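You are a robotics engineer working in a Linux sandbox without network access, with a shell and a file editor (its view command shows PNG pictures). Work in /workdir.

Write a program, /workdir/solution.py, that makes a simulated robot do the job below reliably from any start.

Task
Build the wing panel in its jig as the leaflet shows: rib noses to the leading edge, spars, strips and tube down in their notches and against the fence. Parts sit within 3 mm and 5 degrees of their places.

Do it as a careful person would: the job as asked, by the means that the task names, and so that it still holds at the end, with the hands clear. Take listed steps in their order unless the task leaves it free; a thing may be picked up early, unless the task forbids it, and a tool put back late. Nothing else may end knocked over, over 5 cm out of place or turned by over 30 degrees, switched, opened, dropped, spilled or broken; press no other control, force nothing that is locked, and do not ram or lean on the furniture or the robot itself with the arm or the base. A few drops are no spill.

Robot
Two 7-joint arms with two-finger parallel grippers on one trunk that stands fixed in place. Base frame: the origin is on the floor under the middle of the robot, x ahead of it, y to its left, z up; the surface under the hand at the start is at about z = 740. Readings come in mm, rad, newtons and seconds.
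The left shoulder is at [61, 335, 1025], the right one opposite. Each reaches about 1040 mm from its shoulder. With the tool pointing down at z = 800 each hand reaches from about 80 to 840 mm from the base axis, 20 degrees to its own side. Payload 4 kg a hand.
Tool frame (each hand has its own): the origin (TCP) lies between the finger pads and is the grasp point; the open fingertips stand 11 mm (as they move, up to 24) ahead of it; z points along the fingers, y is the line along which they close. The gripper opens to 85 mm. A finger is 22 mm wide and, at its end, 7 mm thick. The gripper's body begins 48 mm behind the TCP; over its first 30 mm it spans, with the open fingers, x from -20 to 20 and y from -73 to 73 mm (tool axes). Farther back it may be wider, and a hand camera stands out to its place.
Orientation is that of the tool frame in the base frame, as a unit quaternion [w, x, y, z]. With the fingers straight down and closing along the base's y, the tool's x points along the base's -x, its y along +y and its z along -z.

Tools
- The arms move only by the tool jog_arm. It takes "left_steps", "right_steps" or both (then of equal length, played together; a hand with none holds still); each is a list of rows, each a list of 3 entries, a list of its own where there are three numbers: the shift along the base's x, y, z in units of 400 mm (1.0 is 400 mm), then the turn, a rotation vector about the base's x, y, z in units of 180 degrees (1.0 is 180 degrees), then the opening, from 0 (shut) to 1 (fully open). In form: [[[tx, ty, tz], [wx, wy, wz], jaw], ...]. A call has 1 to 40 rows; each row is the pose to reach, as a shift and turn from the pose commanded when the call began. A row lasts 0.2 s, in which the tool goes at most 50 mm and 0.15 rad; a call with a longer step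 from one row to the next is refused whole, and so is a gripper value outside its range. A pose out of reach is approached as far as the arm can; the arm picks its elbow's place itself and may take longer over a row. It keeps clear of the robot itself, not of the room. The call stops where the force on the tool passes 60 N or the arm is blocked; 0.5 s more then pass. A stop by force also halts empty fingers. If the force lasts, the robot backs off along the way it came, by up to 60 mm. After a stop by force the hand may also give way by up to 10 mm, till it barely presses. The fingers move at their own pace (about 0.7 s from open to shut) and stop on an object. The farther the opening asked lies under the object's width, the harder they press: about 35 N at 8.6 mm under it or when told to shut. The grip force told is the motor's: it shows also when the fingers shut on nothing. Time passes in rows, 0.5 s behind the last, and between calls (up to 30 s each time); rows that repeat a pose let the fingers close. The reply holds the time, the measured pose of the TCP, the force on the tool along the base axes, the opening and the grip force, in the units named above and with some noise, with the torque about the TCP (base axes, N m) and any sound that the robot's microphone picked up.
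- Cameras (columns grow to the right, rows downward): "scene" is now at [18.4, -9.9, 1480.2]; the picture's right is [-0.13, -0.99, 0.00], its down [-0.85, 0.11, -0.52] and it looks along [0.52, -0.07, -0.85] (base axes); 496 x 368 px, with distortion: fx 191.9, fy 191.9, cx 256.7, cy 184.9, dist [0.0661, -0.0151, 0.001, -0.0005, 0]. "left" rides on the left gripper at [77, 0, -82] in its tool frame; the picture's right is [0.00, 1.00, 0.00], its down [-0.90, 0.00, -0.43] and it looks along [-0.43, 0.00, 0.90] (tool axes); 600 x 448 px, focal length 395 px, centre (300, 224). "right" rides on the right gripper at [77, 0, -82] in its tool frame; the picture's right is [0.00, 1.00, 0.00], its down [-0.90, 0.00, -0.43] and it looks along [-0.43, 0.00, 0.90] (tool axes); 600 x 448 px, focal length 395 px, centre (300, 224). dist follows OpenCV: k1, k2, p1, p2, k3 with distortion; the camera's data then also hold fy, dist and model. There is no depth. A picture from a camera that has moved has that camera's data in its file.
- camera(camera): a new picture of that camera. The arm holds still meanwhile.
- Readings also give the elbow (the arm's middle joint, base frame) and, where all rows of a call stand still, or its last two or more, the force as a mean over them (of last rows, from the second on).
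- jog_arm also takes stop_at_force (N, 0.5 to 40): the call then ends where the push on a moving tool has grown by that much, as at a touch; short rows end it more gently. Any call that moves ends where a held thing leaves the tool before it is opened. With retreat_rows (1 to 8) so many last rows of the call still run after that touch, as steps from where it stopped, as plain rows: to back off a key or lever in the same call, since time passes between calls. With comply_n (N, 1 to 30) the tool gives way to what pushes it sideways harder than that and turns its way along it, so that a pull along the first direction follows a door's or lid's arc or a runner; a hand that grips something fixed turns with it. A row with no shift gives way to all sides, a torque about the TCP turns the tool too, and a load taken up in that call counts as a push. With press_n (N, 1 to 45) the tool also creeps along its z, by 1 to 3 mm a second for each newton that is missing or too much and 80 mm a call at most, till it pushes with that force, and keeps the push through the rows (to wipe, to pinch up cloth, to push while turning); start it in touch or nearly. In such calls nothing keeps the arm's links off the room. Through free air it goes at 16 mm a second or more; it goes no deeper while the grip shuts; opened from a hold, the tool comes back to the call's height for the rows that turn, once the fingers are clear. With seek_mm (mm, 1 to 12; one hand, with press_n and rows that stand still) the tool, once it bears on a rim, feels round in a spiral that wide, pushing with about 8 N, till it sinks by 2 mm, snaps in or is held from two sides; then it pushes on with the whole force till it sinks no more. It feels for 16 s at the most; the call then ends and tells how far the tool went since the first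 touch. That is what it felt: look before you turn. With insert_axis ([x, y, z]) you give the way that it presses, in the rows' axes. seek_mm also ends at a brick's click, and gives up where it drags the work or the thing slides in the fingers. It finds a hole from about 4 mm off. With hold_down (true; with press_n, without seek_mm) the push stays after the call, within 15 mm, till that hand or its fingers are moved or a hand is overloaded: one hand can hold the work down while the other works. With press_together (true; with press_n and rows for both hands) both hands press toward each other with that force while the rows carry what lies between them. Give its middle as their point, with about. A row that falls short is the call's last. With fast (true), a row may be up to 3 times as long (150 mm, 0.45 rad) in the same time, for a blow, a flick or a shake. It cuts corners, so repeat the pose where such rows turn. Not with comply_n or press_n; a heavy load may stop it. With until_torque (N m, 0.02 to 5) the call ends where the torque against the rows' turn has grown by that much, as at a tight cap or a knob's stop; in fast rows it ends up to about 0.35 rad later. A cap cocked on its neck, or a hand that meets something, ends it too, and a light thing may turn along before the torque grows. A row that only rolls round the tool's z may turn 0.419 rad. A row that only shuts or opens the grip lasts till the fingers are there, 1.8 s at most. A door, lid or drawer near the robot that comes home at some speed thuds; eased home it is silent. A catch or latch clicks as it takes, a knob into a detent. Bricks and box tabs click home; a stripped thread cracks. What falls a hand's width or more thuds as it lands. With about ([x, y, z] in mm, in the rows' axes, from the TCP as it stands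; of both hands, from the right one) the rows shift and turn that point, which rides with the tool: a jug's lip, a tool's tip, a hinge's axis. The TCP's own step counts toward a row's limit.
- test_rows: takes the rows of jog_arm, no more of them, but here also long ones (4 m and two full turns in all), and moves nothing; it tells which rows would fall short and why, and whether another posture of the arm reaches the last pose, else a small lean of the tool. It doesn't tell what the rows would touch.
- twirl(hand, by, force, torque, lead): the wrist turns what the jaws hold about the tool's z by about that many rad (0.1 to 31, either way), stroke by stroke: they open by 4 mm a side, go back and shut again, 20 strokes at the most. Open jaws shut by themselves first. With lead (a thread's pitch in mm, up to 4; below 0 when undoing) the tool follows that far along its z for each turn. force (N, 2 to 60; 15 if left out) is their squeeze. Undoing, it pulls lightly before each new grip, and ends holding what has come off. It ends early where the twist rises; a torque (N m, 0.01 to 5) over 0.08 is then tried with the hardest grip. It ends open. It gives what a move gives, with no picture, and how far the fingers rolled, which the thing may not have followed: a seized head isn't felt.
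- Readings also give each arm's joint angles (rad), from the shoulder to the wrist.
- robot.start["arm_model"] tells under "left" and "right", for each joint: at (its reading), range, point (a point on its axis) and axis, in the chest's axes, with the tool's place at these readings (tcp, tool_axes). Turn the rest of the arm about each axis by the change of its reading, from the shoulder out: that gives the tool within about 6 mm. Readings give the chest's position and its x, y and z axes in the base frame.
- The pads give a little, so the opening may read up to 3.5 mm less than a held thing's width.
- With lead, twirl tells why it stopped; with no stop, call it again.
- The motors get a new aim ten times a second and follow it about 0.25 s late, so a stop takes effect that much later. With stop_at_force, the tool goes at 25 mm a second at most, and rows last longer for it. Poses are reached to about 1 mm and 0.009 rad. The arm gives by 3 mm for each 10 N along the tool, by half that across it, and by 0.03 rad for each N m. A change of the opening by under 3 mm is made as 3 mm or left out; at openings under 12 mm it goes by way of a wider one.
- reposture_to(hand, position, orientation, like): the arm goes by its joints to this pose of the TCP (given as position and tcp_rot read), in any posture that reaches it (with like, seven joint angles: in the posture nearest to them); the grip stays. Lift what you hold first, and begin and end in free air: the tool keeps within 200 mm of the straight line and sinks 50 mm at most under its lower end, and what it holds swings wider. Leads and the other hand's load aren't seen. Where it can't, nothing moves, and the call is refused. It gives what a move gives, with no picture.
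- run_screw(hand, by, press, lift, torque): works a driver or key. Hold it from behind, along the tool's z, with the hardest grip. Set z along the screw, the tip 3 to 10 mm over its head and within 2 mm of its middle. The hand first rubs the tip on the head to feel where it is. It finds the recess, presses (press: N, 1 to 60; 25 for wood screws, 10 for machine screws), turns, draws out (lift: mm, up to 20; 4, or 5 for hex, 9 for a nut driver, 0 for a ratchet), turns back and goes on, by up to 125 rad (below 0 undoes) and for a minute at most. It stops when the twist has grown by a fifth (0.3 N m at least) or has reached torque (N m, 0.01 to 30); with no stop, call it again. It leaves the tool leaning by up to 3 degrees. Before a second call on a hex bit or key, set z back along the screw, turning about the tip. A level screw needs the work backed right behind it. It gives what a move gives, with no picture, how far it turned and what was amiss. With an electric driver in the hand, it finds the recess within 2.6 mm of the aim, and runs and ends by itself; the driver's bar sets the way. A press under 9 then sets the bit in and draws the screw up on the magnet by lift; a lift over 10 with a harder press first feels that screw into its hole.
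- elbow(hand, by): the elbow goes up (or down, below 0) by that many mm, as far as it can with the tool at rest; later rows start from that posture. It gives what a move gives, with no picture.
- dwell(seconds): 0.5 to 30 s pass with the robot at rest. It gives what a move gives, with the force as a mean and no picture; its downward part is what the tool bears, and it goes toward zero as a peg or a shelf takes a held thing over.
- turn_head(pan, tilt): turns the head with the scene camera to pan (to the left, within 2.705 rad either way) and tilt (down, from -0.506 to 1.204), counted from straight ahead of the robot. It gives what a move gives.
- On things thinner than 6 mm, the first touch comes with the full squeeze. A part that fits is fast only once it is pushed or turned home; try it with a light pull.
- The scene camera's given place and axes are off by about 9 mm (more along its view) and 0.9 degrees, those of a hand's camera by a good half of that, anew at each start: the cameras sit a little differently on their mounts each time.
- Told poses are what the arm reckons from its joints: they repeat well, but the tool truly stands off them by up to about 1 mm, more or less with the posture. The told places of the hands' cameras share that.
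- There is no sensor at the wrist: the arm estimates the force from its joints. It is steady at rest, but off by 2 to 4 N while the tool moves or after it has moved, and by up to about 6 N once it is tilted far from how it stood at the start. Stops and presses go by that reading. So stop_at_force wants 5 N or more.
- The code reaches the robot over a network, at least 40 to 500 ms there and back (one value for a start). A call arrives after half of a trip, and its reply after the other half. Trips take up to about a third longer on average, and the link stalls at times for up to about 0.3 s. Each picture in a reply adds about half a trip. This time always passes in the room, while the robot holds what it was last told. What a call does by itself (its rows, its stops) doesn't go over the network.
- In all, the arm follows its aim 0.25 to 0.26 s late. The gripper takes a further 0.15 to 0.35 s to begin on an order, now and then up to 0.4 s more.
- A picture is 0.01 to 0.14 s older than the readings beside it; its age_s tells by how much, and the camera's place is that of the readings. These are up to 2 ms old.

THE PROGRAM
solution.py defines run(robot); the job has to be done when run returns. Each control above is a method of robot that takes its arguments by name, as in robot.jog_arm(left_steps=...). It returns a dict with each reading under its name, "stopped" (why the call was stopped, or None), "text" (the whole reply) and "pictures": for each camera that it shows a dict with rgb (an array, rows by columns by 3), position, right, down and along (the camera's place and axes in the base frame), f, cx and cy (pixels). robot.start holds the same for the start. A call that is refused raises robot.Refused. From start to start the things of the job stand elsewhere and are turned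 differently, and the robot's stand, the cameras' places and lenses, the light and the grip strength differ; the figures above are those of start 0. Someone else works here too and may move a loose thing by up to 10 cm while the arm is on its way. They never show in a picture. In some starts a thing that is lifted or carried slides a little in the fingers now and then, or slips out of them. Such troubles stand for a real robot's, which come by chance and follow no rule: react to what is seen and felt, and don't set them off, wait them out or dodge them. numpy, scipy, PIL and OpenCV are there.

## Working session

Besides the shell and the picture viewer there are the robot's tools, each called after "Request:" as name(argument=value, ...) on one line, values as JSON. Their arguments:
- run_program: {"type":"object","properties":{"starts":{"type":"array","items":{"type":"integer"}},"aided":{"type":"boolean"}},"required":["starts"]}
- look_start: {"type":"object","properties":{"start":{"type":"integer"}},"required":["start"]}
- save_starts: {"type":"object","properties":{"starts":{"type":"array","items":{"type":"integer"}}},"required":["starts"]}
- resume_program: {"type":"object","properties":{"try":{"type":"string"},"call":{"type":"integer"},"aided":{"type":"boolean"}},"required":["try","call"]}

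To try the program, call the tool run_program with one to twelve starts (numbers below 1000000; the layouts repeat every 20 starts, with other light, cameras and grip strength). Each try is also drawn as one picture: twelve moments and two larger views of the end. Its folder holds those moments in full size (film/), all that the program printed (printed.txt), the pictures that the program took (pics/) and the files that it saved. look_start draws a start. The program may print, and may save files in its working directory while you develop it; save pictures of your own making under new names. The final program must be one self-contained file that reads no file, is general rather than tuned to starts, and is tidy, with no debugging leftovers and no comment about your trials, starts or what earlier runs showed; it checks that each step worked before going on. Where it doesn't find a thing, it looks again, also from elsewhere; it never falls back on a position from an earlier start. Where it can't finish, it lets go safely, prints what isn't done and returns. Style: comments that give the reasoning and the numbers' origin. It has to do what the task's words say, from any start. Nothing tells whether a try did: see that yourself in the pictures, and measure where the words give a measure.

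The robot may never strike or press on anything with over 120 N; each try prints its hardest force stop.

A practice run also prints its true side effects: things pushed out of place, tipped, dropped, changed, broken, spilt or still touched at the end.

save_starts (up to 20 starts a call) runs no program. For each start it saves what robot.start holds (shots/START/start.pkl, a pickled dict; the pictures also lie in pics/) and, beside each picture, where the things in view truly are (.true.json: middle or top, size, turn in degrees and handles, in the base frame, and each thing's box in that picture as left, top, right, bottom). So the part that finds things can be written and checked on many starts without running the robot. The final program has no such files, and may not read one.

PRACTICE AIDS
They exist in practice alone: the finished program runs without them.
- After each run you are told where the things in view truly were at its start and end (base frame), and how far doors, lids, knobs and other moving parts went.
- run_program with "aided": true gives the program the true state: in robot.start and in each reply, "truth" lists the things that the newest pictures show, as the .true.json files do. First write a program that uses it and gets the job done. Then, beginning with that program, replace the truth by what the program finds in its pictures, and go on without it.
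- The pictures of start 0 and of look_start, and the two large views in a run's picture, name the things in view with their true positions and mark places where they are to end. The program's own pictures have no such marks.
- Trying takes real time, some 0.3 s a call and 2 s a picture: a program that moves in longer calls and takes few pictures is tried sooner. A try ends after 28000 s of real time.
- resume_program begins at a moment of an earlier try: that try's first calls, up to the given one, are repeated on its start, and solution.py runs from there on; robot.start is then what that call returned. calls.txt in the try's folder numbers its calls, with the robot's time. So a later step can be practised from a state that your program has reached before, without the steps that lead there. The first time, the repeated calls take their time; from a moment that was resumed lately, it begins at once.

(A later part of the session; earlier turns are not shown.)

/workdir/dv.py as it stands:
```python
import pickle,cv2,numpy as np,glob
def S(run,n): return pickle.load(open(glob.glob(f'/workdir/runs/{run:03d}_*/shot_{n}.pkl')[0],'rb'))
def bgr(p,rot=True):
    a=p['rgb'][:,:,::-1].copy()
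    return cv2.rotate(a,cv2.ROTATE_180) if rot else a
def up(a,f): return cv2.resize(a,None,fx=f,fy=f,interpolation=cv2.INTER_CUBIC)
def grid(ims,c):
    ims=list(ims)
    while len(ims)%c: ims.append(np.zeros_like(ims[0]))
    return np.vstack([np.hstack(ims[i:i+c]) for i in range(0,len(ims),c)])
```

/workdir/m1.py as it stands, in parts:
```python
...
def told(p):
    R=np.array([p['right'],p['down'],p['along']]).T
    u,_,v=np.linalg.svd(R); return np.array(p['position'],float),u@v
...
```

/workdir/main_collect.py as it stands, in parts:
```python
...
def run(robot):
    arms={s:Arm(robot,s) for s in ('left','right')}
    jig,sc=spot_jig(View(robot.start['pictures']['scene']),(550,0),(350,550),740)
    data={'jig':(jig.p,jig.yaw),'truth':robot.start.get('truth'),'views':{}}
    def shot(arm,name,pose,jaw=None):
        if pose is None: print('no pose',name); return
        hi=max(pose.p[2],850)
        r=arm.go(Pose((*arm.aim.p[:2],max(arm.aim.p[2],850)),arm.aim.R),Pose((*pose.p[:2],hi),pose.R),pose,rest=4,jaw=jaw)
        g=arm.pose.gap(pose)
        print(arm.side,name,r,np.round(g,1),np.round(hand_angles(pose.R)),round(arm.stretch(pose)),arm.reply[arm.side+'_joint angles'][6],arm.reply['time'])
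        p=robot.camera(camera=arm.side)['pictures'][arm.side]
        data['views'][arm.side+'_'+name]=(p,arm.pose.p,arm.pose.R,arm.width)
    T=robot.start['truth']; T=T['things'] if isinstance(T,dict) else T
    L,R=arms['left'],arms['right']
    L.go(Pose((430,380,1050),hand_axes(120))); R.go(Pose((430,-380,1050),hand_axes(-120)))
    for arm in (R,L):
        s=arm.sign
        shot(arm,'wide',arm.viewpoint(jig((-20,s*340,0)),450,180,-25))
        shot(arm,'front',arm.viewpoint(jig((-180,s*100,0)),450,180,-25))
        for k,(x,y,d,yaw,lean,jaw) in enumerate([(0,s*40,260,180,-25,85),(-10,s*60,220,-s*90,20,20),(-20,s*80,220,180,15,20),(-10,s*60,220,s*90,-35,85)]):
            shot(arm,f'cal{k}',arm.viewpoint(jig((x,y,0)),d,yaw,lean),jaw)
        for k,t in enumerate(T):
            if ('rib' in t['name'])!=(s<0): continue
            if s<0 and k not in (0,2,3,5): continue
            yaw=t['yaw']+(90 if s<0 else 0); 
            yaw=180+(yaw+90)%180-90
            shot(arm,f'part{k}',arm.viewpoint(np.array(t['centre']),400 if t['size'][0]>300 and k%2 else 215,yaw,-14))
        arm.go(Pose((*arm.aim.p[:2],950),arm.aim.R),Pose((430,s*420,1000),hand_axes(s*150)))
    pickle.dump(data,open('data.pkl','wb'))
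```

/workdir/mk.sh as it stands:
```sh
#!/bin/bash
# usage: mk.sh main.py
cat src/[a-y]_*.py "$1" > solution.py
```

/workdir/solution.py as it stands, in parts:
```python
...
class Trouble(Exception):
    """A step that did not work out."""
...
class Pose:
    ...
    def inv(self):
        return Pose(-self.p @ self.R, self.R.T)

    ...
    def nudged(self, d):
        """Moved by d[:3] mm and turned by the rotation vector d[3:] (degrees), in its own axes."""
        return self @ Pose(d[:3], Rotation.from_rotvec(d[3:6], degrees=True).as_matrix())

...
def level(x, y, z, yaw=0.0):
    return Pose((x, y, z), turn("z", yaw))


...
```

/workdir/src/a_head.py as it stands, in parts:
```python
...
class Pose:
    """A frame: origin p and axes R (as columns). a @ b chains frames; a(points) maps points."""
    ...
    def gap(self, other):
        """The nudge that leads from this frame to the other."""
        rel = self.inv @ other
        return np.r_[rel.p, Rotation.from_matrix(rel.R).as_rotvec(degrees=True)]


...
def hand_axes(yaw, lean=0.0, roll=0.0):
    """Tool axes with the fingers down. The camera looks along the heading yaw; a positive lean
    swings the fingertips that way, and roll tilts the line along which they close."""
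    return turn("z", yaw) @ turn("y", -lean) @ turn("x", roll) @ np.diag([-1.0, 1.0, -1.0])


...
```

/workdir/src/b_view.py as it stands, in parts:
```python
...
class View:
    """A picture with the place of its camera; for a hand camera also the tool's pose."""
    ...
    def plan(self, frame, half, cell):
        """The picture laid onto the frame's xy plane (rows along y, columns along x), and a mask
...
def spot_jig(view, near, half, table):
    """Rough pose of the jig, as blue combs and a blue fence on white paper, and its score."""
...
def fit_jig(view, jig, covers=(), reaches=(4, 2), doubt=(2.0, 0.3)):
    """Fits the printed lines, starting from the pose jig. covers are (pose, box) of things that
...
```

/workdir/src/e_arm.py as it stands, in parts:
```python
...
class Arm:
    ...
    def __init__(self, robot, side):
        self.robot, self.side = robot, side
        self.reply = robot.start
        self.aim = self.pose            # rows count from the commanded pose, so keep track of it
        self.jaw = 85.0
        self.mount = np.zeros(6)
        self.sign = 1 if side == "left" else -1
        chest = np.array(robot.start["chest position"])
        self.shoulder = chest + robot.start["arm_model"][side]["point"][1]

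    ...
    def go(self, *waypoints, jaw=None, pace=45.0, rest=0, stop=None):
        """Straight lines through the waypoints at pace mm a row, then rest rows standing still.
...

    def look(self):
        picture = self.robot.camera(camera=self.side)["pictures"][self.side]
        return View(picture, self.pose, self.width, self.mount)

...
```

Request:
run_program(starts=[2,6], aided=true)

```text
start 2: the program ran to its end; ended at 105 s after 50 calls; force stops 0; side effects: none; picture: runs/007_start2/film.png
truly, at the start (base frame, mm): plywood rib middle [543.0, -302.0, 769.0], turned -90.0 degrees; plywood rib middle [542.0, -164.0, 769.0], turned -90.0 degrees; plywood rib middle [542.0, -233.0, 769.0], turned -90.0 degrees; balsa rib middle [542.0, -141.0, 769.0], turned -90.0 degrees; balsa rib middle [542.0, -187.0, 769.0], turned -90.0 degrees; balsa rib middle [542.0, -210.0, 769.0], turned -90.0 degrees; balsa rib middle [542.0, -256.0, 769.0], turned -90.0 degrees; balsa rib middle [543.0, -279.0, 769.0], turned -90.0 degrees; balsa rib middle [543.0, -325.0, 769.0], turned -90.0 degrees; trailing edge middle [593.0, 482.0, 756.0], turned -2.0 degrees; leading edge middle [565.0, 432.0, 759.0], turned 178.0 degrees; carbon strip middle [590.0, 408.0, 755.0], turned -2.0 degrees; spruce spar middle [589.0, 379.0, 756.0], turned -2.0 degrees; carbon strip middle [587.0, 350.0, 755.0], turned -2.0 degrees; spruce spar middle [586.0, 321.0, 756.0], turned -2.0 degrees; brass joiner tube middle [408.0, 120.0, 744.0], turned -113.0 degrees
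truly, at the end (base frame, mm): plywood rib middle [543.0, -302.0, 769.0], turned -90.0 degrees; plywood rib middle [542.0, -164.0, 769.0], turned -90.0 degrees; plywood rib middle [542.0, -233.0, 769.0], turned -90.0 degrees; balsa rib middle [542.0, -141.0, 769.0], turned -90.0 degrees; balsa rib middle [542.0, -187.0, 769.0], turned -90.0 degrees; balsa rib middle [542.0, -210.0, 769.0], turned -90.0 degrees; balsa rib middle [542.0, -256.0, 769.0], turned -90.0 degrees; balsa rib middle [543.0, -279.0, 769.0], turned -90.0 degrees; balsa rib middle [543.0, -325.0, 769.0], turned -90.0 degrees; trailing edge middle [593.0, 482.0, 756.0], turned -2.0 degrees; leading edge middle [565.0, 432.0, 759.0], turned 178.0 degrees; carbon strip middle [590.0, 408.0, 755.0], turned -2.0 degrees; spruce spar middle [589.0, 379.0, 756.0], turned -2.0 degrees; carbon strip middle [587.0, 350.0, 755.0], turned -2.0 degrees; spruce spar middle [586.0, 321.0, 756.0], turned -2.0 degrees; brass joiner tube middle [408.0, 120.0, 744.0], turned -113.0 degrees
right wide None [ 0.4 -0.1  0.5 -0.1  0.   0.1] [180. -25.   0.] 455 -0.293 12.5
right front None [ 0.  -0.4 -0.5 -0.   0.   0.1] [180. -25.   0.] 486 -1.426 15.8
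right cal0 None [ 0.2 -0.2 -0.5 -0.   0.   0.1] [180. -25.   0.] 535 -1.485 19.1
right cal1 None [-0.5  0.  -0.1  0.  -0.  -0.3] [90. 20.  0.] 613 -2.145 25.0
right cal2 None [ 0.2  0.3  0.2  0.2  0.1 -0.1] [180.  10.   0.] 702 -0.738 29.5
right cal3 None [-0.2 -0.1 -0.4  0.1 -0.3 -0.1] [-90. -35.   0.] 560 0.801 35.8
right part0 None [-0.2 -0.  -0.1  0.1 -0.3  0.1] [180. -14.   0.] 391 -0.717 40.5
right part2 None [ 0.4  0.2 -0.   0.1 -0.3  0.1] [180. -14.   0.] 402 -0.927 42.8
right part3 None [-0.2 -0.4 -0.3 -0.  -0.1  0.1] [180. -14.   0.] 434 -1.122 45.2
right part5 None [ 0.2  0.  -0.1 -0.  -0.1  0. ] [180. -14.   0.] 408 -0.979 47.5
left wide None [-0.5 -0.6 -0.2  0.1 -0.1  0. ] [180. -25.   0.] 459 0.396 53.8
left front None [ 0.2 -0.2 -0.5  0.1  0.   0. ] [180. -25.   0.] 397 -0.033 57.1
left cal0 None [-0.2 -0.3 -0.3 -0.   0.   0.1] [180. -25.   0.] 435 0.258 60.6
left cal1 None [ 0.3  0.2 -0.2 -0.2 -0.2  0.1] [-90.  20.   0.] 575 -1.009 66.9
left cal2 None [-0.2 -0.3 -0.1  0.1  0.1  0.1] [180.  15.   0.] 675 0.106 71.2
left cal3 None [-0.4  0.3 -0.   0.1  0.1  0.3] [ 90. -35.   0.] 562 2.405 77.5
left part9 None [ 0.1 -0.6 -0.2 -0.1 -0.  -0.2] [178. -14.   0.] 549 1.077 82.2
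left part10 None [ 0.1 -0.1 -0.4 -0.  -0.   0. ] [178. -14.   0.] 421 1.347 85.0
left part11 None [ 0.3  0.5 -0.2 -0.  -0.   0. ] [178. -14.   0.] 530 0.948 87.9
left part12 None [ 0.3  0.1 -0.2 -0.  -0.   0. ] [178. -14.   0.] 433 1.194 90.8
left part13 None [ 0.3 -0.9 -0.3 -0.  -0.   0. ] [178. -14.   0.] 522 0.826 93.7
left part14 None [ 0.2 -0.1 -0.2 -0.  -0.   0. ] [178. -14.   0.] 427 1.061 96.6
left part15 None [ 0.3 -0.2 -0.   0.1 -0.  -0.1] [-113.  -14.    0.] 469 -0.862 100.7

start 6: the program ran to its end; ended at 67 s after 50 calls; force stops 0; side effects: none; picture: runs/007_start6/film.png
truly, at the start (base frame, mm): plywood rib middle [663.0, -550.0, 769.0], turned -117.0 degrees; plywood rib middle [726.0, -427.0, 769.0], turned -117.0 degrees; plywood rib middle [694.0, -489.0, 769.0], turned -117.0 degrees; balsa rib middle [737.0, -407.0, 769.0], turned -117.0 degrees; balsa rib middle [716.0, -448.0, 769.0], turned -117.0 degrees; balsa rib middle [705.0, -468.0, 769.0], turned -117.0 degrees; balsa rib middle [684.0, -509.0, 769.0], turned -117.0 degrees; balsa rib middle [673.0, -530.0, 769.0], turned -117.0 degrees; balsa rib middle [652.0, -570.0, 769.0], turned -117.0 degrees; trailing edge middle [627.0, 304.0, 756.0], turned -1.0 degrees; leading edge middle [626.0, 262.0, 759.0], turned -1.0 degrees; carbon strip middle [626.0, 230.0, 755.0], turned -1.0 degrees; spruce spar middle [625.0, 201.0, 756.0], turned -1.0 degrees; carbon strip middle [625.0, 172.0, 755.0], turned -1.0 degrees; spruce spar middle [625.0, 143.0, 756.0], turned -1.0 degrees; brass joiner tube middle [485.0, -60.0, 744.0], turned 118.0 degrees
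truly, at the end (base frame, mm): plywood rib middle [663.0, -550.0, 769.0], turned -117.0 degrees; plywood rib middle [726.0, -427.0, 769.0], turned -117.0 degrees; plywood rib middle [694.0, -489.0, 769.0], turned -117.0 degrees; balsa rib middle [737.0, -407.0, 769.0], turned -117.0 degrees; balsa rib middle [716.0, -448.0, 769.0], turned -117.0 degrees; balsa rib middle [705.0, -468.0, 769.0], turned -117.0 degrees; balsa rib middle [684.0, -509.0, 769.0], turned -117.0 degrees; balsa rib middle [673.0, -530.0, 769.0], turned -117.0 degrees; balsa rib middle [652.0, -570.0, 769.0], turned -117.0 degrees; trailing edge middle [627.0, 304.0, 756.0], turned -1.0 degrees; leading edge middle [626.0, 262.0, 759.0], turned -1.0 degrees; carbon strip middle [626.0, 230.0, 755.0], turned -1.0 degrees; spruce spar middle [625.0, 201.0, 756.0], turned -1.0 degrees; carbon strip middle [625.0, 172.0, 755.0], turned -1.0 degrees; spruce spar middle [625.0, 143.0, 756.0], turned -1.0 degrees; brass joiner tube middle [485.0, -60.0, 744.0], turned 118.0 degrees
right wide fell short [-42.   38.6 -47.7 -23.7  16.6 108. ] [180. -25.   0.] 486 -3.063 8.2
right front fell short [236.  -36.7 -48.9 -23.7  16.6 108. ] [180. -25.   0.] 401 -3.061 9.2
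right cal0 fell short [224.7 185.4 137.9 -23.6  16.7 107.6] [180. -25.   0.] 451 -3.067 10.3
right cal1 fell short [ 159.2  240.9  154.4  -28.    -4.5 -158.2] [90. 20.  0.] 601 -3.065 12.2
right cal2 fell short [163.8 242.3 153.4  15.1 -10.6 108.2] [180.  15.   0.] 699 -3.067 13.2
right cal3 fell short [ 93.  214.1 190.5  -5.1  34.4  18.6] [-90. -35.   0.] 593 -3.068 15.1
right part0 fell short [-154.5  101.8  148.3  -16.4    5.6  135.1] [153. -14.   0.] 536 -3.056 16.1
right part2 fell short [-105.3  152.   148.   -16.3    5.8  134.6] [153. -14.   0.] 550 -3.063 17.2
right part3 fell short [-40.4 218.9 148.5 -16.3   5.7 134.6] [153. -14.   0.] 583 -3.061 18.3
right part5 fell short [-85.8 169.2 148.6 -15.8   5.3 134.1] [153. -14.   0.] 557 -3.065 19.3
left wide None [ 0.4 -0.7  0.1  0.1  0.2  0. ] [180. -25.   0.] 472 -0.347 24.8
left front None [ 0.2 -0.3  0.  -0.   0.   0. ] [180. -25.   0.] 507 -1.342 28.1
left cal0 fell short [ 7.240e+01  3.400e+01  1.576e+02 -2.000e-01  2.000e-01  1.000e-01] [180. -25.   0.] 565 -1.321 29.5
left cal1 fell short [131.5  -9.4 204.9   4.  -35.2 -91.7] [-90.  20.   0.] 645 -1.323 31.6
left cal2 None [-0.6  0.1  0.3  0.1  0.  -0.2] [180.   5.   0.] 702 -0.656 34.7
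left cal3 None [-0.5  0.1 -0.1 -0.  -0.3 -0.2] [ 90. -35.   0.] 591 1.019 40.8
left part9 None [-0.   0.1 -0.   0.2  0.1 -0.1] [179. -14.   0.] 550 -0.265 45.4
left part10 None [-0.6 -0.1  0.7  0.2  0.1 -0.1] [179. -14.   0.] 466 -0.565 48.3
left part11 None [ 0.3  0.1 -0.2  0.2  0.1 -0.1] [179. -14.   0.] 558 -0.443 51.1
left part12 None [-0.2 -0.2  0.6  0.2  0.1 -0.1] [179. -14.   0.] 477 -0.721 54.0
left part13 None [-0.1  0.1 -0.1  0.2  0.1 -0.1] [179. -14.   0.] 570 -0.572 56.9
left part14 None [-0.3  0.6 -0.1  0.2  0.1 -0.1] [179. -14.   0.] 496 -0.834 59.7
left part15 None [ 0.  -0.   0.  -0.1 -0.2  0. ] [118. -14.   0.] 479 -0.178 63.2
```

```bash
cd /workdir; ls runs
```

```text
002_start1
003_start0
004_start0
005_start0
006_start0
007_start2
007_start6
```

```bash
cd /workdir; python3 -c "
import pickle
for s in range(20):
    d=pickle.load(open(f'shots/{s}/start.pkl','rb'))
    print(s,*[str([round(x) for x in d[h+'_position']])+str([round(x,2) for x in d[h+'_joint angles']]) for h in ('left','right')],d['left_tcp_rot'][1:3])
"; head -5 runs/007_start6/calls.txt
```

```text
0 [449, 97, 1083][0.27, 0.37, -0.4, 1.31, 0.14, 1.49, 2.48] [470, -273, 1069][-0.66, 0.57, -1.36, 1.47, 0.56, 1.55, 2.46] [0.0, 1.0]
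1 [528, 125, 1020][0.06, 0.58, -0.63, 1.25, 0.34, 1.41, 2.48] [524, -345, 1019][-0.7, 0.68, -1.23, 1.43, 0.64, 1.47, 2.62] [-0.001, 1.0]
2 [509, 328, 1044][-0.63, 0.54, -1.05, 1.42, 0.46, 1.45, 2.72] [519, -162, 1001][-0.05, 0.55, -0.67, 1.39, 0.34, 1.32, 2.51] [0.0, 1.0]
3 [538, 80, 1035][0.21, 0.63, -0.54, 1.1, 0.31, 1.49, 2.45] [451, -304, 1085][-0.81, 0.55, -1.47, 1.49, 0.55, 1.58, 2.51] [-0.001, 1.0]
4 [423, 180, 1102][-0.37, 0.35, -1.09, 1.44, 0.31, 1.53, 2.44] [478, -258, 1000][-0.58, 0.62, -1.25, 1.6, 0.59, 1.36, 2.4] [0.0, 1.0]
5 [462, 286, 1042][-0.68, 0.48, -1.2, 1.57, 0.45, 1.41, 2.58] [507, -195, 1007][-0.21, 0.54, -0.83, 1.45, 0.4, 1.33, 2.5] [0.0, 1.0]
6 [540, 58, 1063][0.33, 0.63, -0.4, 0.96, 0.23, 1.59, 2.48] [529, -459, 1028][0.29, 0.55, 0.96, 1.37, -0.45, 1.44, -2.48] [0.0, 1.0]
7 [427, 171, 1068][-0.03, 0.27, -0.57, 1.52, 0.14, 1.4, 2.59] [508, -192, 1012][-0.23, 0.56, -0.89, 1.43, 0.43, 1.36, 2.47] [0.0, 1.0]
8 [502, 207, 1011][-0.14, 0.46, -0.64, 1.47, 0.28, 1.3, 2.62] [470, -272, 1088][-0.64, 0.52, -1.3, 1.42, 0.51, 1.58, 2.52] [-0.001, 1.0]
9 [452, 84, 1059][0.32, 0.4, -0.36, 1.35, 0.14, 1.42, 2.46] [545, -391, 1007][0.53, 0.68, 1.23, 1.42, -0.64, 1.48, -2.47] [0.0, 1.0]
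10 [436, 145, 1055][0.07, 0.31, -0.52, 1.5, 0.16, 1.37, 2.53] [475, -266, 1007][-0.58, 0.54, -1.15, 1.6, 0.51, 1.33, 2.5] [0.0, 1.0]
11 [450, 94, 1062][0.29, 0.38, -0.39, 1.36, 0.14, 1.43, 2.47] [461, -288, 1073][-0.73, 0.57, -1.42, 1.49, 0.56, 1.56, 2.48] [-0.001, 1.0]
12 [506, 197, 1027][-0.14, 0.48, -0.69, 1.41, 0.3, 1.36, 2.59] [506, -199, 1019][-0.28, 0.56, -0.95, 1.42, 0.46, 1.38, 2.46] [0.001, 1.0]
13 [433, 154, 1098][-0.13, 0.34, -0.82, 1.4, 0.24, 1.51, 2.47] [510, -189, 1040][-0.21, 0.54, -0.88, 1.35, 0.41, 1.44, 2.5] [0.0, 1.0]
14 [537, 86, 1021][0.19, 0.62, -0.55, 1.15, 0.31, 1.45, 2.45] [435, -327, 1087][2.12, -0.62, 1.42, 1.59, 0.61, 1.64, 2.47] [-0.001, 1.0]
15 [426, 173, 1103][0.08, 0.23, -0.42, 1.44, 0.09, 1.5, 2.64] [500, -215, 1034][-0.32, 0.52, -0.95, 1.43, 0.42, 1.41, 2.51] [0.0, 1.0]
16 [504, 203, 998][-0.18, 0.5, -0.72, 1.49, 0.34, 1.28, 2.56] [491, -232, 1033][-0.45, 0.56, -1.13, 1.47, 0.51, 1.43, 2.46] [-0.001, 1.0]
17 [488, 239, 1060][-0.05, 0.34, -0.37, 1.43, 0.12, 1.4, 2.82] [500, -213, 1036][-0.37, 0.57, -1.09, 1.42, 0.51, 1.45, 2.44] [0.0, 1.0]
18 [496, 223, 1001][-0.18, 0.45, -0.63, 1.53, 0.27, 1.26, 2.65] [504, -205, 1006][-0.33, 0.58, -1.0, 1.47, 0.5, 1.36, 2.43] [-0.001, 1.0]
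19 [447, 107, 1104][0.26, 0.35, -0.39, 1.27, 0.13, 1.55, 2.51] [468, -276, 1054][-0.69, 0.61, -1.41, 1.51, 0.6, 1.53, 2.42] [0.0, 1.0]
1 4.6 s jog_arm
2 7.2 s jog_arm
3 8.2 s jog_arm
4 8.2 s camera
5 9.2 s jog_arm
```

```bash
cd /workdir; python3 - <<'EOF'
s=open('src/e_arm.py').read()
s=s.replace('''    def look(self):''','''    def unwind(self):
        """To the waiting place, elbow out and last joint in mid-range, whatever the posture was."""
        pose = self.home
        x, y, z, w = Rotation.from_matrix(pose.R).as_quat()
        like = {"left": [-0.6, 0.4, -0.9, 1.7, 0.3, 1.3, 0.0],
                "right": [-0.7, 0.55, -1.2, 1.6, 0.55, 1.45, -0.3]}[self.side]
        self.reply = self.robot.reposture_to(hand=self.side, position=pose.p.tolist(),
                                             orientation=[w, x, y, z], like=like)
        self.aim = self.pose

    def look(self):''')
s=s.replace('''        chest = np''','''        self.home = Pose((430, 400 * self.sign, 1010), hand_axes(180))
        chest = np''')
open('src/e_arm.py','w').write(s)
s=open('main_collect.py').read()
s=s.replace("L.go(Pose((430,380,1050),hand_axes(120))); R.go(Pose((430,-380,1050),hand_axes(-120)))","""for a in (L,R):
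        a.unwind(); print(a.reply['time'],a.reply[a.side+'_joint angles'],a.reply[a.side+'_elbow'],a.reply['stopped'],np.round(a.pose.gap(a.home),1))""")
s=s.replace("Pose((430,s*420,1000),hand_axes(s*150))","arm.home")
s=s.replace("        print(arm.side,name,r,","        if r: print(arm.reply['text'][-600:],arm.side,name,r,")
s=s.replace("if s<0 and k not in (0,2,3,5): continue","if k not in (0,3,5,9,10,11,14,15): continue")
open('main_collect.py','w').write(s)
EOF
./mk.sh main_collect.py
```

```text
(no output)
```

Request:
run_program(starts=[6,14,15], aided=true)

```text
start 6: the program ran to its end; ended at 102 s after 44 calls; force stops 0; side effects: none; picture: runs/008_start6/film.png
truly, at the start (base frame, mm): plywood rib middle [663.0, -550.0, 769.0], turned -117.0 degrees; plywood rib middle [726.0, -427.0, 769.0], turned -117.0 degrees; plywood rib middle [694.0, -489.0, 769.0], turned -117.0 degrees; balsa rib middle [737.0, -407.0, 769.0], turned -117.0 degrees; balsa rib middle [716.0, -448.0, 769.0], turned -117.0 degrees; balsa rib middle [705.0, -468.0, 769.0], turned -117.0 degrees; balsa rib middle [684.0, -509.0, 769.0], turned -117.0 degrees; balsa rib middle [673.0, -530.0, 769.0], turned -117.0 degrees; balsa rib middle [652.0, -570.0, 769.0], turned -117.0 degrees; trailing edge middle [627.0, 304.0, 756.0], turned -1.0 degrees; leading edge middle [626.0, 262.0, 759.0], turned -1.0 degrees; carbon strip middle [626.0, 230.0, 755.0], turned -1.0 degrees; spruce spar middle [625.0, 201.0, 756.0], turned -1.0 degrees; carbon strip middle [625.0, 172.0, 755.0], turned -1.0 degrees; spruce spar middle [625.0, 143.0, 756.0], turned -1.0 degrees; brass joiner tube middle [485.0, -60.0, 744.0], turned 118.0 degrees
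truly, at the end (base frame, mm): plywood rib middle [694.0, -489.0, 769.0], turned -117.0 degrees; balsa rib middle [716.0, -448.0, 769.0], turned -117.0 degrees; balsa rib middle [705.0, -468.0, 769.0], turned -117.0 degrees; balsa rib middle [684.0, -509.0, 769.0], turned -117.0 degrees; balsa rib middle [652.0, -570.0, 769.0], turned -117.0 degrees; trailing edge middle [627.0, 304.0, 756.0], turned -1.0 degrees; leading edge middle [626.0, 262.0, 759.0], turned -1.0 degrees; carbon strip middle [626.0, 230.0, 755.0], turned -1.0 degrees; spruce spar middle [625.0, 201.0, 756.0], turned -1.0 degrees; carbon strip middle [625.0, 172.0, 755.0], turned -1.0 degrees; spruce spar middle [625.0, 143.0, 756.0], turned -1.0 degrees; brass joiner tube middle [485.0, -60.0, 744.0], turned 118.0 degrees; wing tip middle [473.0, -313.0, 746.0], turned 24.0 degrees; blue servo horn middle [480.0, 543.0, 747.0], turned -69.0 degrees; pushrod middle [658.0, 456.0, 754.0], turned 0.0 degrees; pushrod middle [658.0, 488.0, 754.0], turned 0.0 degrees
8.7 [-0.787, 0.284, -0.763, 1.733, 0.209, 1.208, -0.033] [135.0, 415.9, 1429.9] None [ 0.4  0.3 -0.1 -0.  -0.1  0.2]
16.3 [-0.85, 0.309, -0.857, 1.73, 0.248, 1.216, -0.073] [135.1, -427.0, 1427.1] None [ 0.3 -0.3  0.1  0.   0.  -0.2]

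start 14: the program ran to its end; ended at 103 s after 44 calls; force stops 0; side effects: none; picture: runs/008_start14/film.png
truly, at the start (base frame, mm): plywood rib middle [508.0, -550.0, 769.0], turned -91.0 degrees; plywood rib middle [511.0, -412.0, 769.0], turned -91.0 degrees; plywood rib middle [510.0, -481.0, 769.0], turned -91.0 degrees; balsa rib middle [512.0, -389.0, 769.0], turned -91.0 degrees; balsa rib middle [511.0, -435.0, 769.0], turned -91.0 degrees; balsa rib middle [510.0, -458.0, 769.0], turned -91.0 degrees; balsa rib middle [509.0, -504.0, 769.0], turned -91.0 degrees; balsa rib middle [509.0, -527.0, 769.0], turned -91.0 degrees; balsa rib middle [508.0, -573.0, 769.0], turned -91.0 degrees; trailing edge middle [453.0, 313.0, 756.0], turned 6.0 degrees; leading edge middle [458.0, 271.0, 759.0], turned 6.0 degrees; carbon strip middle [462.0, 239.0, 755.0], turned 6.0 degrees; spruce spar middle [465.0, 210.0, 756.0], turned 6.0 degrees; carbon strip middle [468.0, 181.0, 755.0], turned 6.0 degrees; spruce spar middle [471.0, 152.0, 756.0], turned 6.0 degrees; brass joiner tube middle [278.0, -14.0, 744.0], turned -98.0 degrees
truly, at the end (base frame, mm): plywood rib middle [508.0, -550.0, 769.0], turned -91.0 degrees; plywood rib middle [511.0, -412.0, 769.0], turned -91.0 degrees; plywood rib middle [510.0, -481.0, 769.0], turned -91.0 degrees; balsa rib middle [512.0, -389.0, 769.0], turned -91.0 degrees; balsa rib middle [511.0, -435.0, 769.0], turned -91.0 degrees; balsa rib middle [510.0, -458.0, 769.0], turned -91.0 degrees; balsa rib middle [509.0, -504.0, 769.0], turned -91.0 degrees; balsa rib middle [509.0, -527.0, 769.0], turned -91.0 degrees; balsa rib middle [508.0, -573.0, 769.0], turned -91.0 degrees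; trailing edge middle [453.0, 313.0, 756.0], turned 6.0 degrees; leading edge middle [458.0, 271.0, 759.0], turned 6.0 degrees; carbon strip middle [462.0, 239.0, 755.0], turned 6.0 degrees; spruce spar middle [465.0, 210.0, 756.0], turned 6.0 degrees; carbon strip middle [468.0, 181.0, 755.0], turned 6.0 degrees; spruce spar middle [471.0, 152.0, 756.0], turned 6.0 degrees; brass joiner tube middle [278.0, -14.0, 744.0], turned -98.0 degrees
8.4 [-0.787, 0.284, -0.761, 1.735, 0.204, 1.203, -0.023] [135.0, 416.0, 1430.0] None [ 0.5 -0.3 -0.5  0.2 -0.1 -0.2]
16.8 [-0.869, 0.318, -0.888, 1.731, 0.262, 1.216, -0.089] [136.0, -431.9, 1425.9] None [ 0.   0.4 -0.6 -0.  -0.1 -0.1]

start 15: the program ran to its end; ended at 111 s after 44 calls; force stops 0; side effects: none; picture: runs/008_start15/film.png
truly, at the start (base frame, mm): plywood rib middle [665.0, -453.0, 769.0], turned -98.0 degrees; plywood rib middle [683.0, -316.0, 769.0], turned -98.0 degrees; plywood rib middle [674.0, -385.0, 769.0], turned -98.0 degrees; balsa rib middle [686.0, -294.0, 769.0], turned -98.0 degrees; balsa rib middle [680.0, -339.0, 769.0], turned -98.0 degrees; balsa rib middle [677.0, -362.0, 769.0], turned -98.0 degrees; balsa rib middle [671.0, -408.0, 769.0], turned -98.0 degrees; balsa rib middle [668.0, -430.0, 769.0], turned -98.0 degrees; balsa rib middle [662.0, -476.0, 769.0], turned -98.0 degrees; trailing edge middle [693.0, 402.0, 756.0], turned 12.0 degrees; leading edge middle [702.0, 361.0, 759.0], turned 12.0 degrees; carbon strip middle [709.0, 330.0, 755.0], turned 12.0 degrees; spruce spar middle [714.0, 301.0, 756.0], turned 12.0 degrees; carbon strip middle [720.0, 273.0, 755.0], turned 12.0 degrees; spruce spar middle [726.0, 244.0, 756.0], turned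 12.0 degrees; brass joiner tube middle [476.0, 113.0, 744.0], turned 131.0 degrees
truly, at the end (base frame, mm): plywood rib middle [665.0, -453.0, 769.0], turned -98.0 degrees; plywood rib middle [683.0, -316.0, 769.0], turned -98.0 degrees; plywood rib middle [674.0, -385.0, 769.0], turned -98.0 degrees; balsa rib middle [686.0, -294.0, 769.0], turned -98.0 degrees; balsa rib middle [680.0, -339.0, 769.0], turned -98.0 degrees; balsa rib middle [677.0, -362.0, 769.0], turned -98.0 degrees; balsa rib middle [671.0, -408.0, 769.0], turned -98.0 degrees; balsa rib middle [668.0, -430.0, 769.0], turned -98.0 degrees; balsa rib middle [662.0, -476.0, 769.0], turned -98.0 degrees; trailing edge middle [693.0, 402.0, 756.0], turned 12.0 degrees; leading edge middle [702.0, 361.0, 759.0], turned 12.0 degrees; carbon strip middle [709.0, 330.0, 755.0], turned 12.0 degrees; spruce spar middle [714.0, 301.0, 756.0], turned 12.0 degrees; carbon strip middle [720.0, 273.0, 755.0], turned 12.0 degrees; spruce spar middle [726.0, 244.0, 756.0], turned 12.0 degrees; brass joiner tube middle [476.0, 113.0, 744.0], turned 131.0 degrees
9.2 [-0.791, 0.29, -0.77, 1.73, 0.213, 1.211, -0.031] [136.0, 417.0, 1429.1] None [-0.1  0.1 -0.1  0.1  0.1 -0.2]
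17.6 [-0.869, 0.316, -0.883, 1.73, 0.255, 1.216, -0.079] [135.0, -430.9, 1425.9] None [-0.4  0.4 -0.  -0.2 -0.2  0. ]
```

```bash
cd /workdir
cat >> src/b_view.py <<'EOF'

def calibrate(views, table):
    """Finds how the camera really sits on its mount from pictures of the jig taken with the hand
    turned and leant different ways: the right mount makes them all agree on one level jig.
    views are (picture, rough jig pose). Returns the mount's nudge, the jig and the misfit."""
    mount, jig = np.zeros(6), None
    for reaches, doubt in (((12, 8, 4, 2), (8, 1)), ((6, 3, 2), (3, 0.5))):
        seen = []
        for view, rough in views:
            view.camera = view.told.nudged(mount)
            start = jig or spot_jig(view, rough.p, (200, 280), table)[0]
            found, share = fit_jig(view, start, reaches=reaches, doubt=doubt)
            if share > 0.6:
                seen.append((view.told, found.inv @ view.camera, found))
        if len(seen) < 3:
            raise Trouble("the jig's lines were not found in enough pictures")

        def misfit(x, seen=seen):
            gaps = [(level(*x[6:]) @ on_jig).gap(told.nudged(x[:6])) for told, on_jig, _ in seen]
            # The arm repeats to about 0.3 mm and 0.05 degrees between postures.
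            return np.r_[(np.array(gaps) / np.repeat((0.3, 0.05), 3)).ravel(),
                         x[:6] / np.repeat((6.0, 0.7), 3)]

        fit = least_squares(misfit, np.r_[mount, seen[0][2].p, seen[0][2].yaw], loss="soft_l1",
                            f_scale=2.0)
        mount, jig = fit.x[:6], level(*fit.x[6:])
    return mount, jig, float(np.sqrt(np.mean(fit.fun ** 2)))

EOF
cat > tl.py <<'EOF'
import pickle,time,glob
exec(''.join(open(f).read() for f in sorted(glob.glob('/workdir/src/[a-y]_*.py'))))
np.set_printoptions(precision=2,suppress=True,linewidth=170)
from dv import up,grid
def load(f):
    d=pickle.load(open(f,'rb'));d['V']={k:View(p,Pose(tp,tR),w) for k,(p,tp,tR,w) in d['views'].items()};d['J']=level(*d['jig'][0],d['jig'][1]);return d
SETS=['runs/007_start2/data.pkl']+sorted(glob.glob('runs/008_*/data.pkl'))+sorted(glob.glob('runs/009_*/data.pkl'))
def cal(d):
    for h in ('left','right'):
        m,j,e=calibrate([(d['V'][f'{h}_cal{k}'],d['J']) for k in range(4) if f'{h}_cal{k}' in d['V']],740);d[h]=(m,j,e)
        for k,v in d['V'].items():
            if k.startswith(h): v.camera=v.told.nudged(m)
def show(im): return np.clip(im[:,:,::-1],0,255).astype(np.uint8).copy()
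EOF
cat > t2.py <<'EOF'
from tl import *
ims=[]
for f in SETS:
    d=load(f);t=time.time();cal(d);print(f,round(time.time()-t,1))
    for h in ('left','right'):
        m,j,e=d[h];print(' ',h,m,j.p,round(j.yaw,2),round(e,2),[round(fit_jig(d['V'][f'{h}_cal{k}'],j)[1],2) for k in range(4)], np.mean([v.tool.inv(v.told.p) for k,v in d['V'].items() if k.startswith(h)],0),np.mean([(v.tool.inv@v.told).R[:,2] for k,v in d['V'].items() if k.startswith(h)],0)*100)
        v=d['V'][h+'_cal1'];fr=v.tool@Pose((11,0,0),np.array([[0,0,1],[1,0,0],[0,1,0.]]));im,_=v.plan(fr,(22,28),.2);im=show(255*(im/255)**.6)
        for z in (-14,20): im[int((28+z)*5),::3]=(0,0,255)
        for y in (1.55,6.55):
            for s in (-1,1): im[::3,int(round((22+s*(v.opening/2+y))*5))]=(0,255,255)
        ims.append(im)
cv2.imwrite('v/a.png',grid(ims,8))
EOF
python3 t2.py
```

```text
runs/007_start2/data.pkl 3.9
  left [-4.63 -4.15  0.36 -0.07 -0.27 -0.54] [606.73  96.43 752.21] 0.08 0.5 [1.0, 1.0, 0.99, 1.0] [ 77.35  -0.79 -81.19] [-43.06   0.04  90.25]
  right [ 2.07  3.77 -3.38 -0.34  0.01  0.  ] [606.2   94.91 752.07] 0.01 0.36 [1.0, 1.0, 1.0, 1.0] [ 77.15   0.04 -81.57] [-43.09  -0.04  90.24]
runs/008_start14/data.pkl 4.7
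  left [-1.47  2.09  6.9   0.33  0.28 -0.24] [ 505.48 -103.82  752.13] -0.05 0.42 [1.0, 1.0, 1.0, 1.0] [ 76.73  -0.78 -81.42] [-42.98  -0.07  90.29]
  right [ 2.91 -0.21 -7.72 -0.12  0.05  0.39] [ 506.64 -104.62  752.44] -0.08 0.61 [1.0, 1.0, 1.0, 1.0] [ 77.09  -0.08 -81.56] [-43.04  -0.05  90.26]
runs/008_start15/data.pkl 4.1
  left [ 0.86  2.19 -4.3  -0.16 -0.01  0.25] [655.95  -6.04 752.21] 0.08 0.78 [1.0, 1.0, 1.0, 1.0] [ 76.7    1.02 -81.14] [-43.05   0.16  90.26]
  right [ 1.74  0.12  4.88 -0.21  0.32  0.05] [655.97  -5.27 752.5 ] -0.07 1.24 [1.0, 1.0, 1.0, 1.0] [ 76.78  -0.   -81.72] [-43.09   0.14  90.24]
runs/008_start6/data.pkl 3.9
  left [-0.65  0.91 11.96  0.68 -0.15  0.06] [ 657.32 -105.49  751.96] -0.01 0.77 [1.0, 1.0, 1.0, 1.0] [ 77.91   0.31 -80.95] [-42.98   0.09  90.29]
  right [-2.52  2.39  2.56 -0.19 -0.12 -0.51] [ 655.96 -104.83  753.5 ] 0.07 0.51 [1.0, 1.0, 0.96, 1.0] [ 77.06   0.39 -81.8 ] [-43.     0.05  90.28]
```

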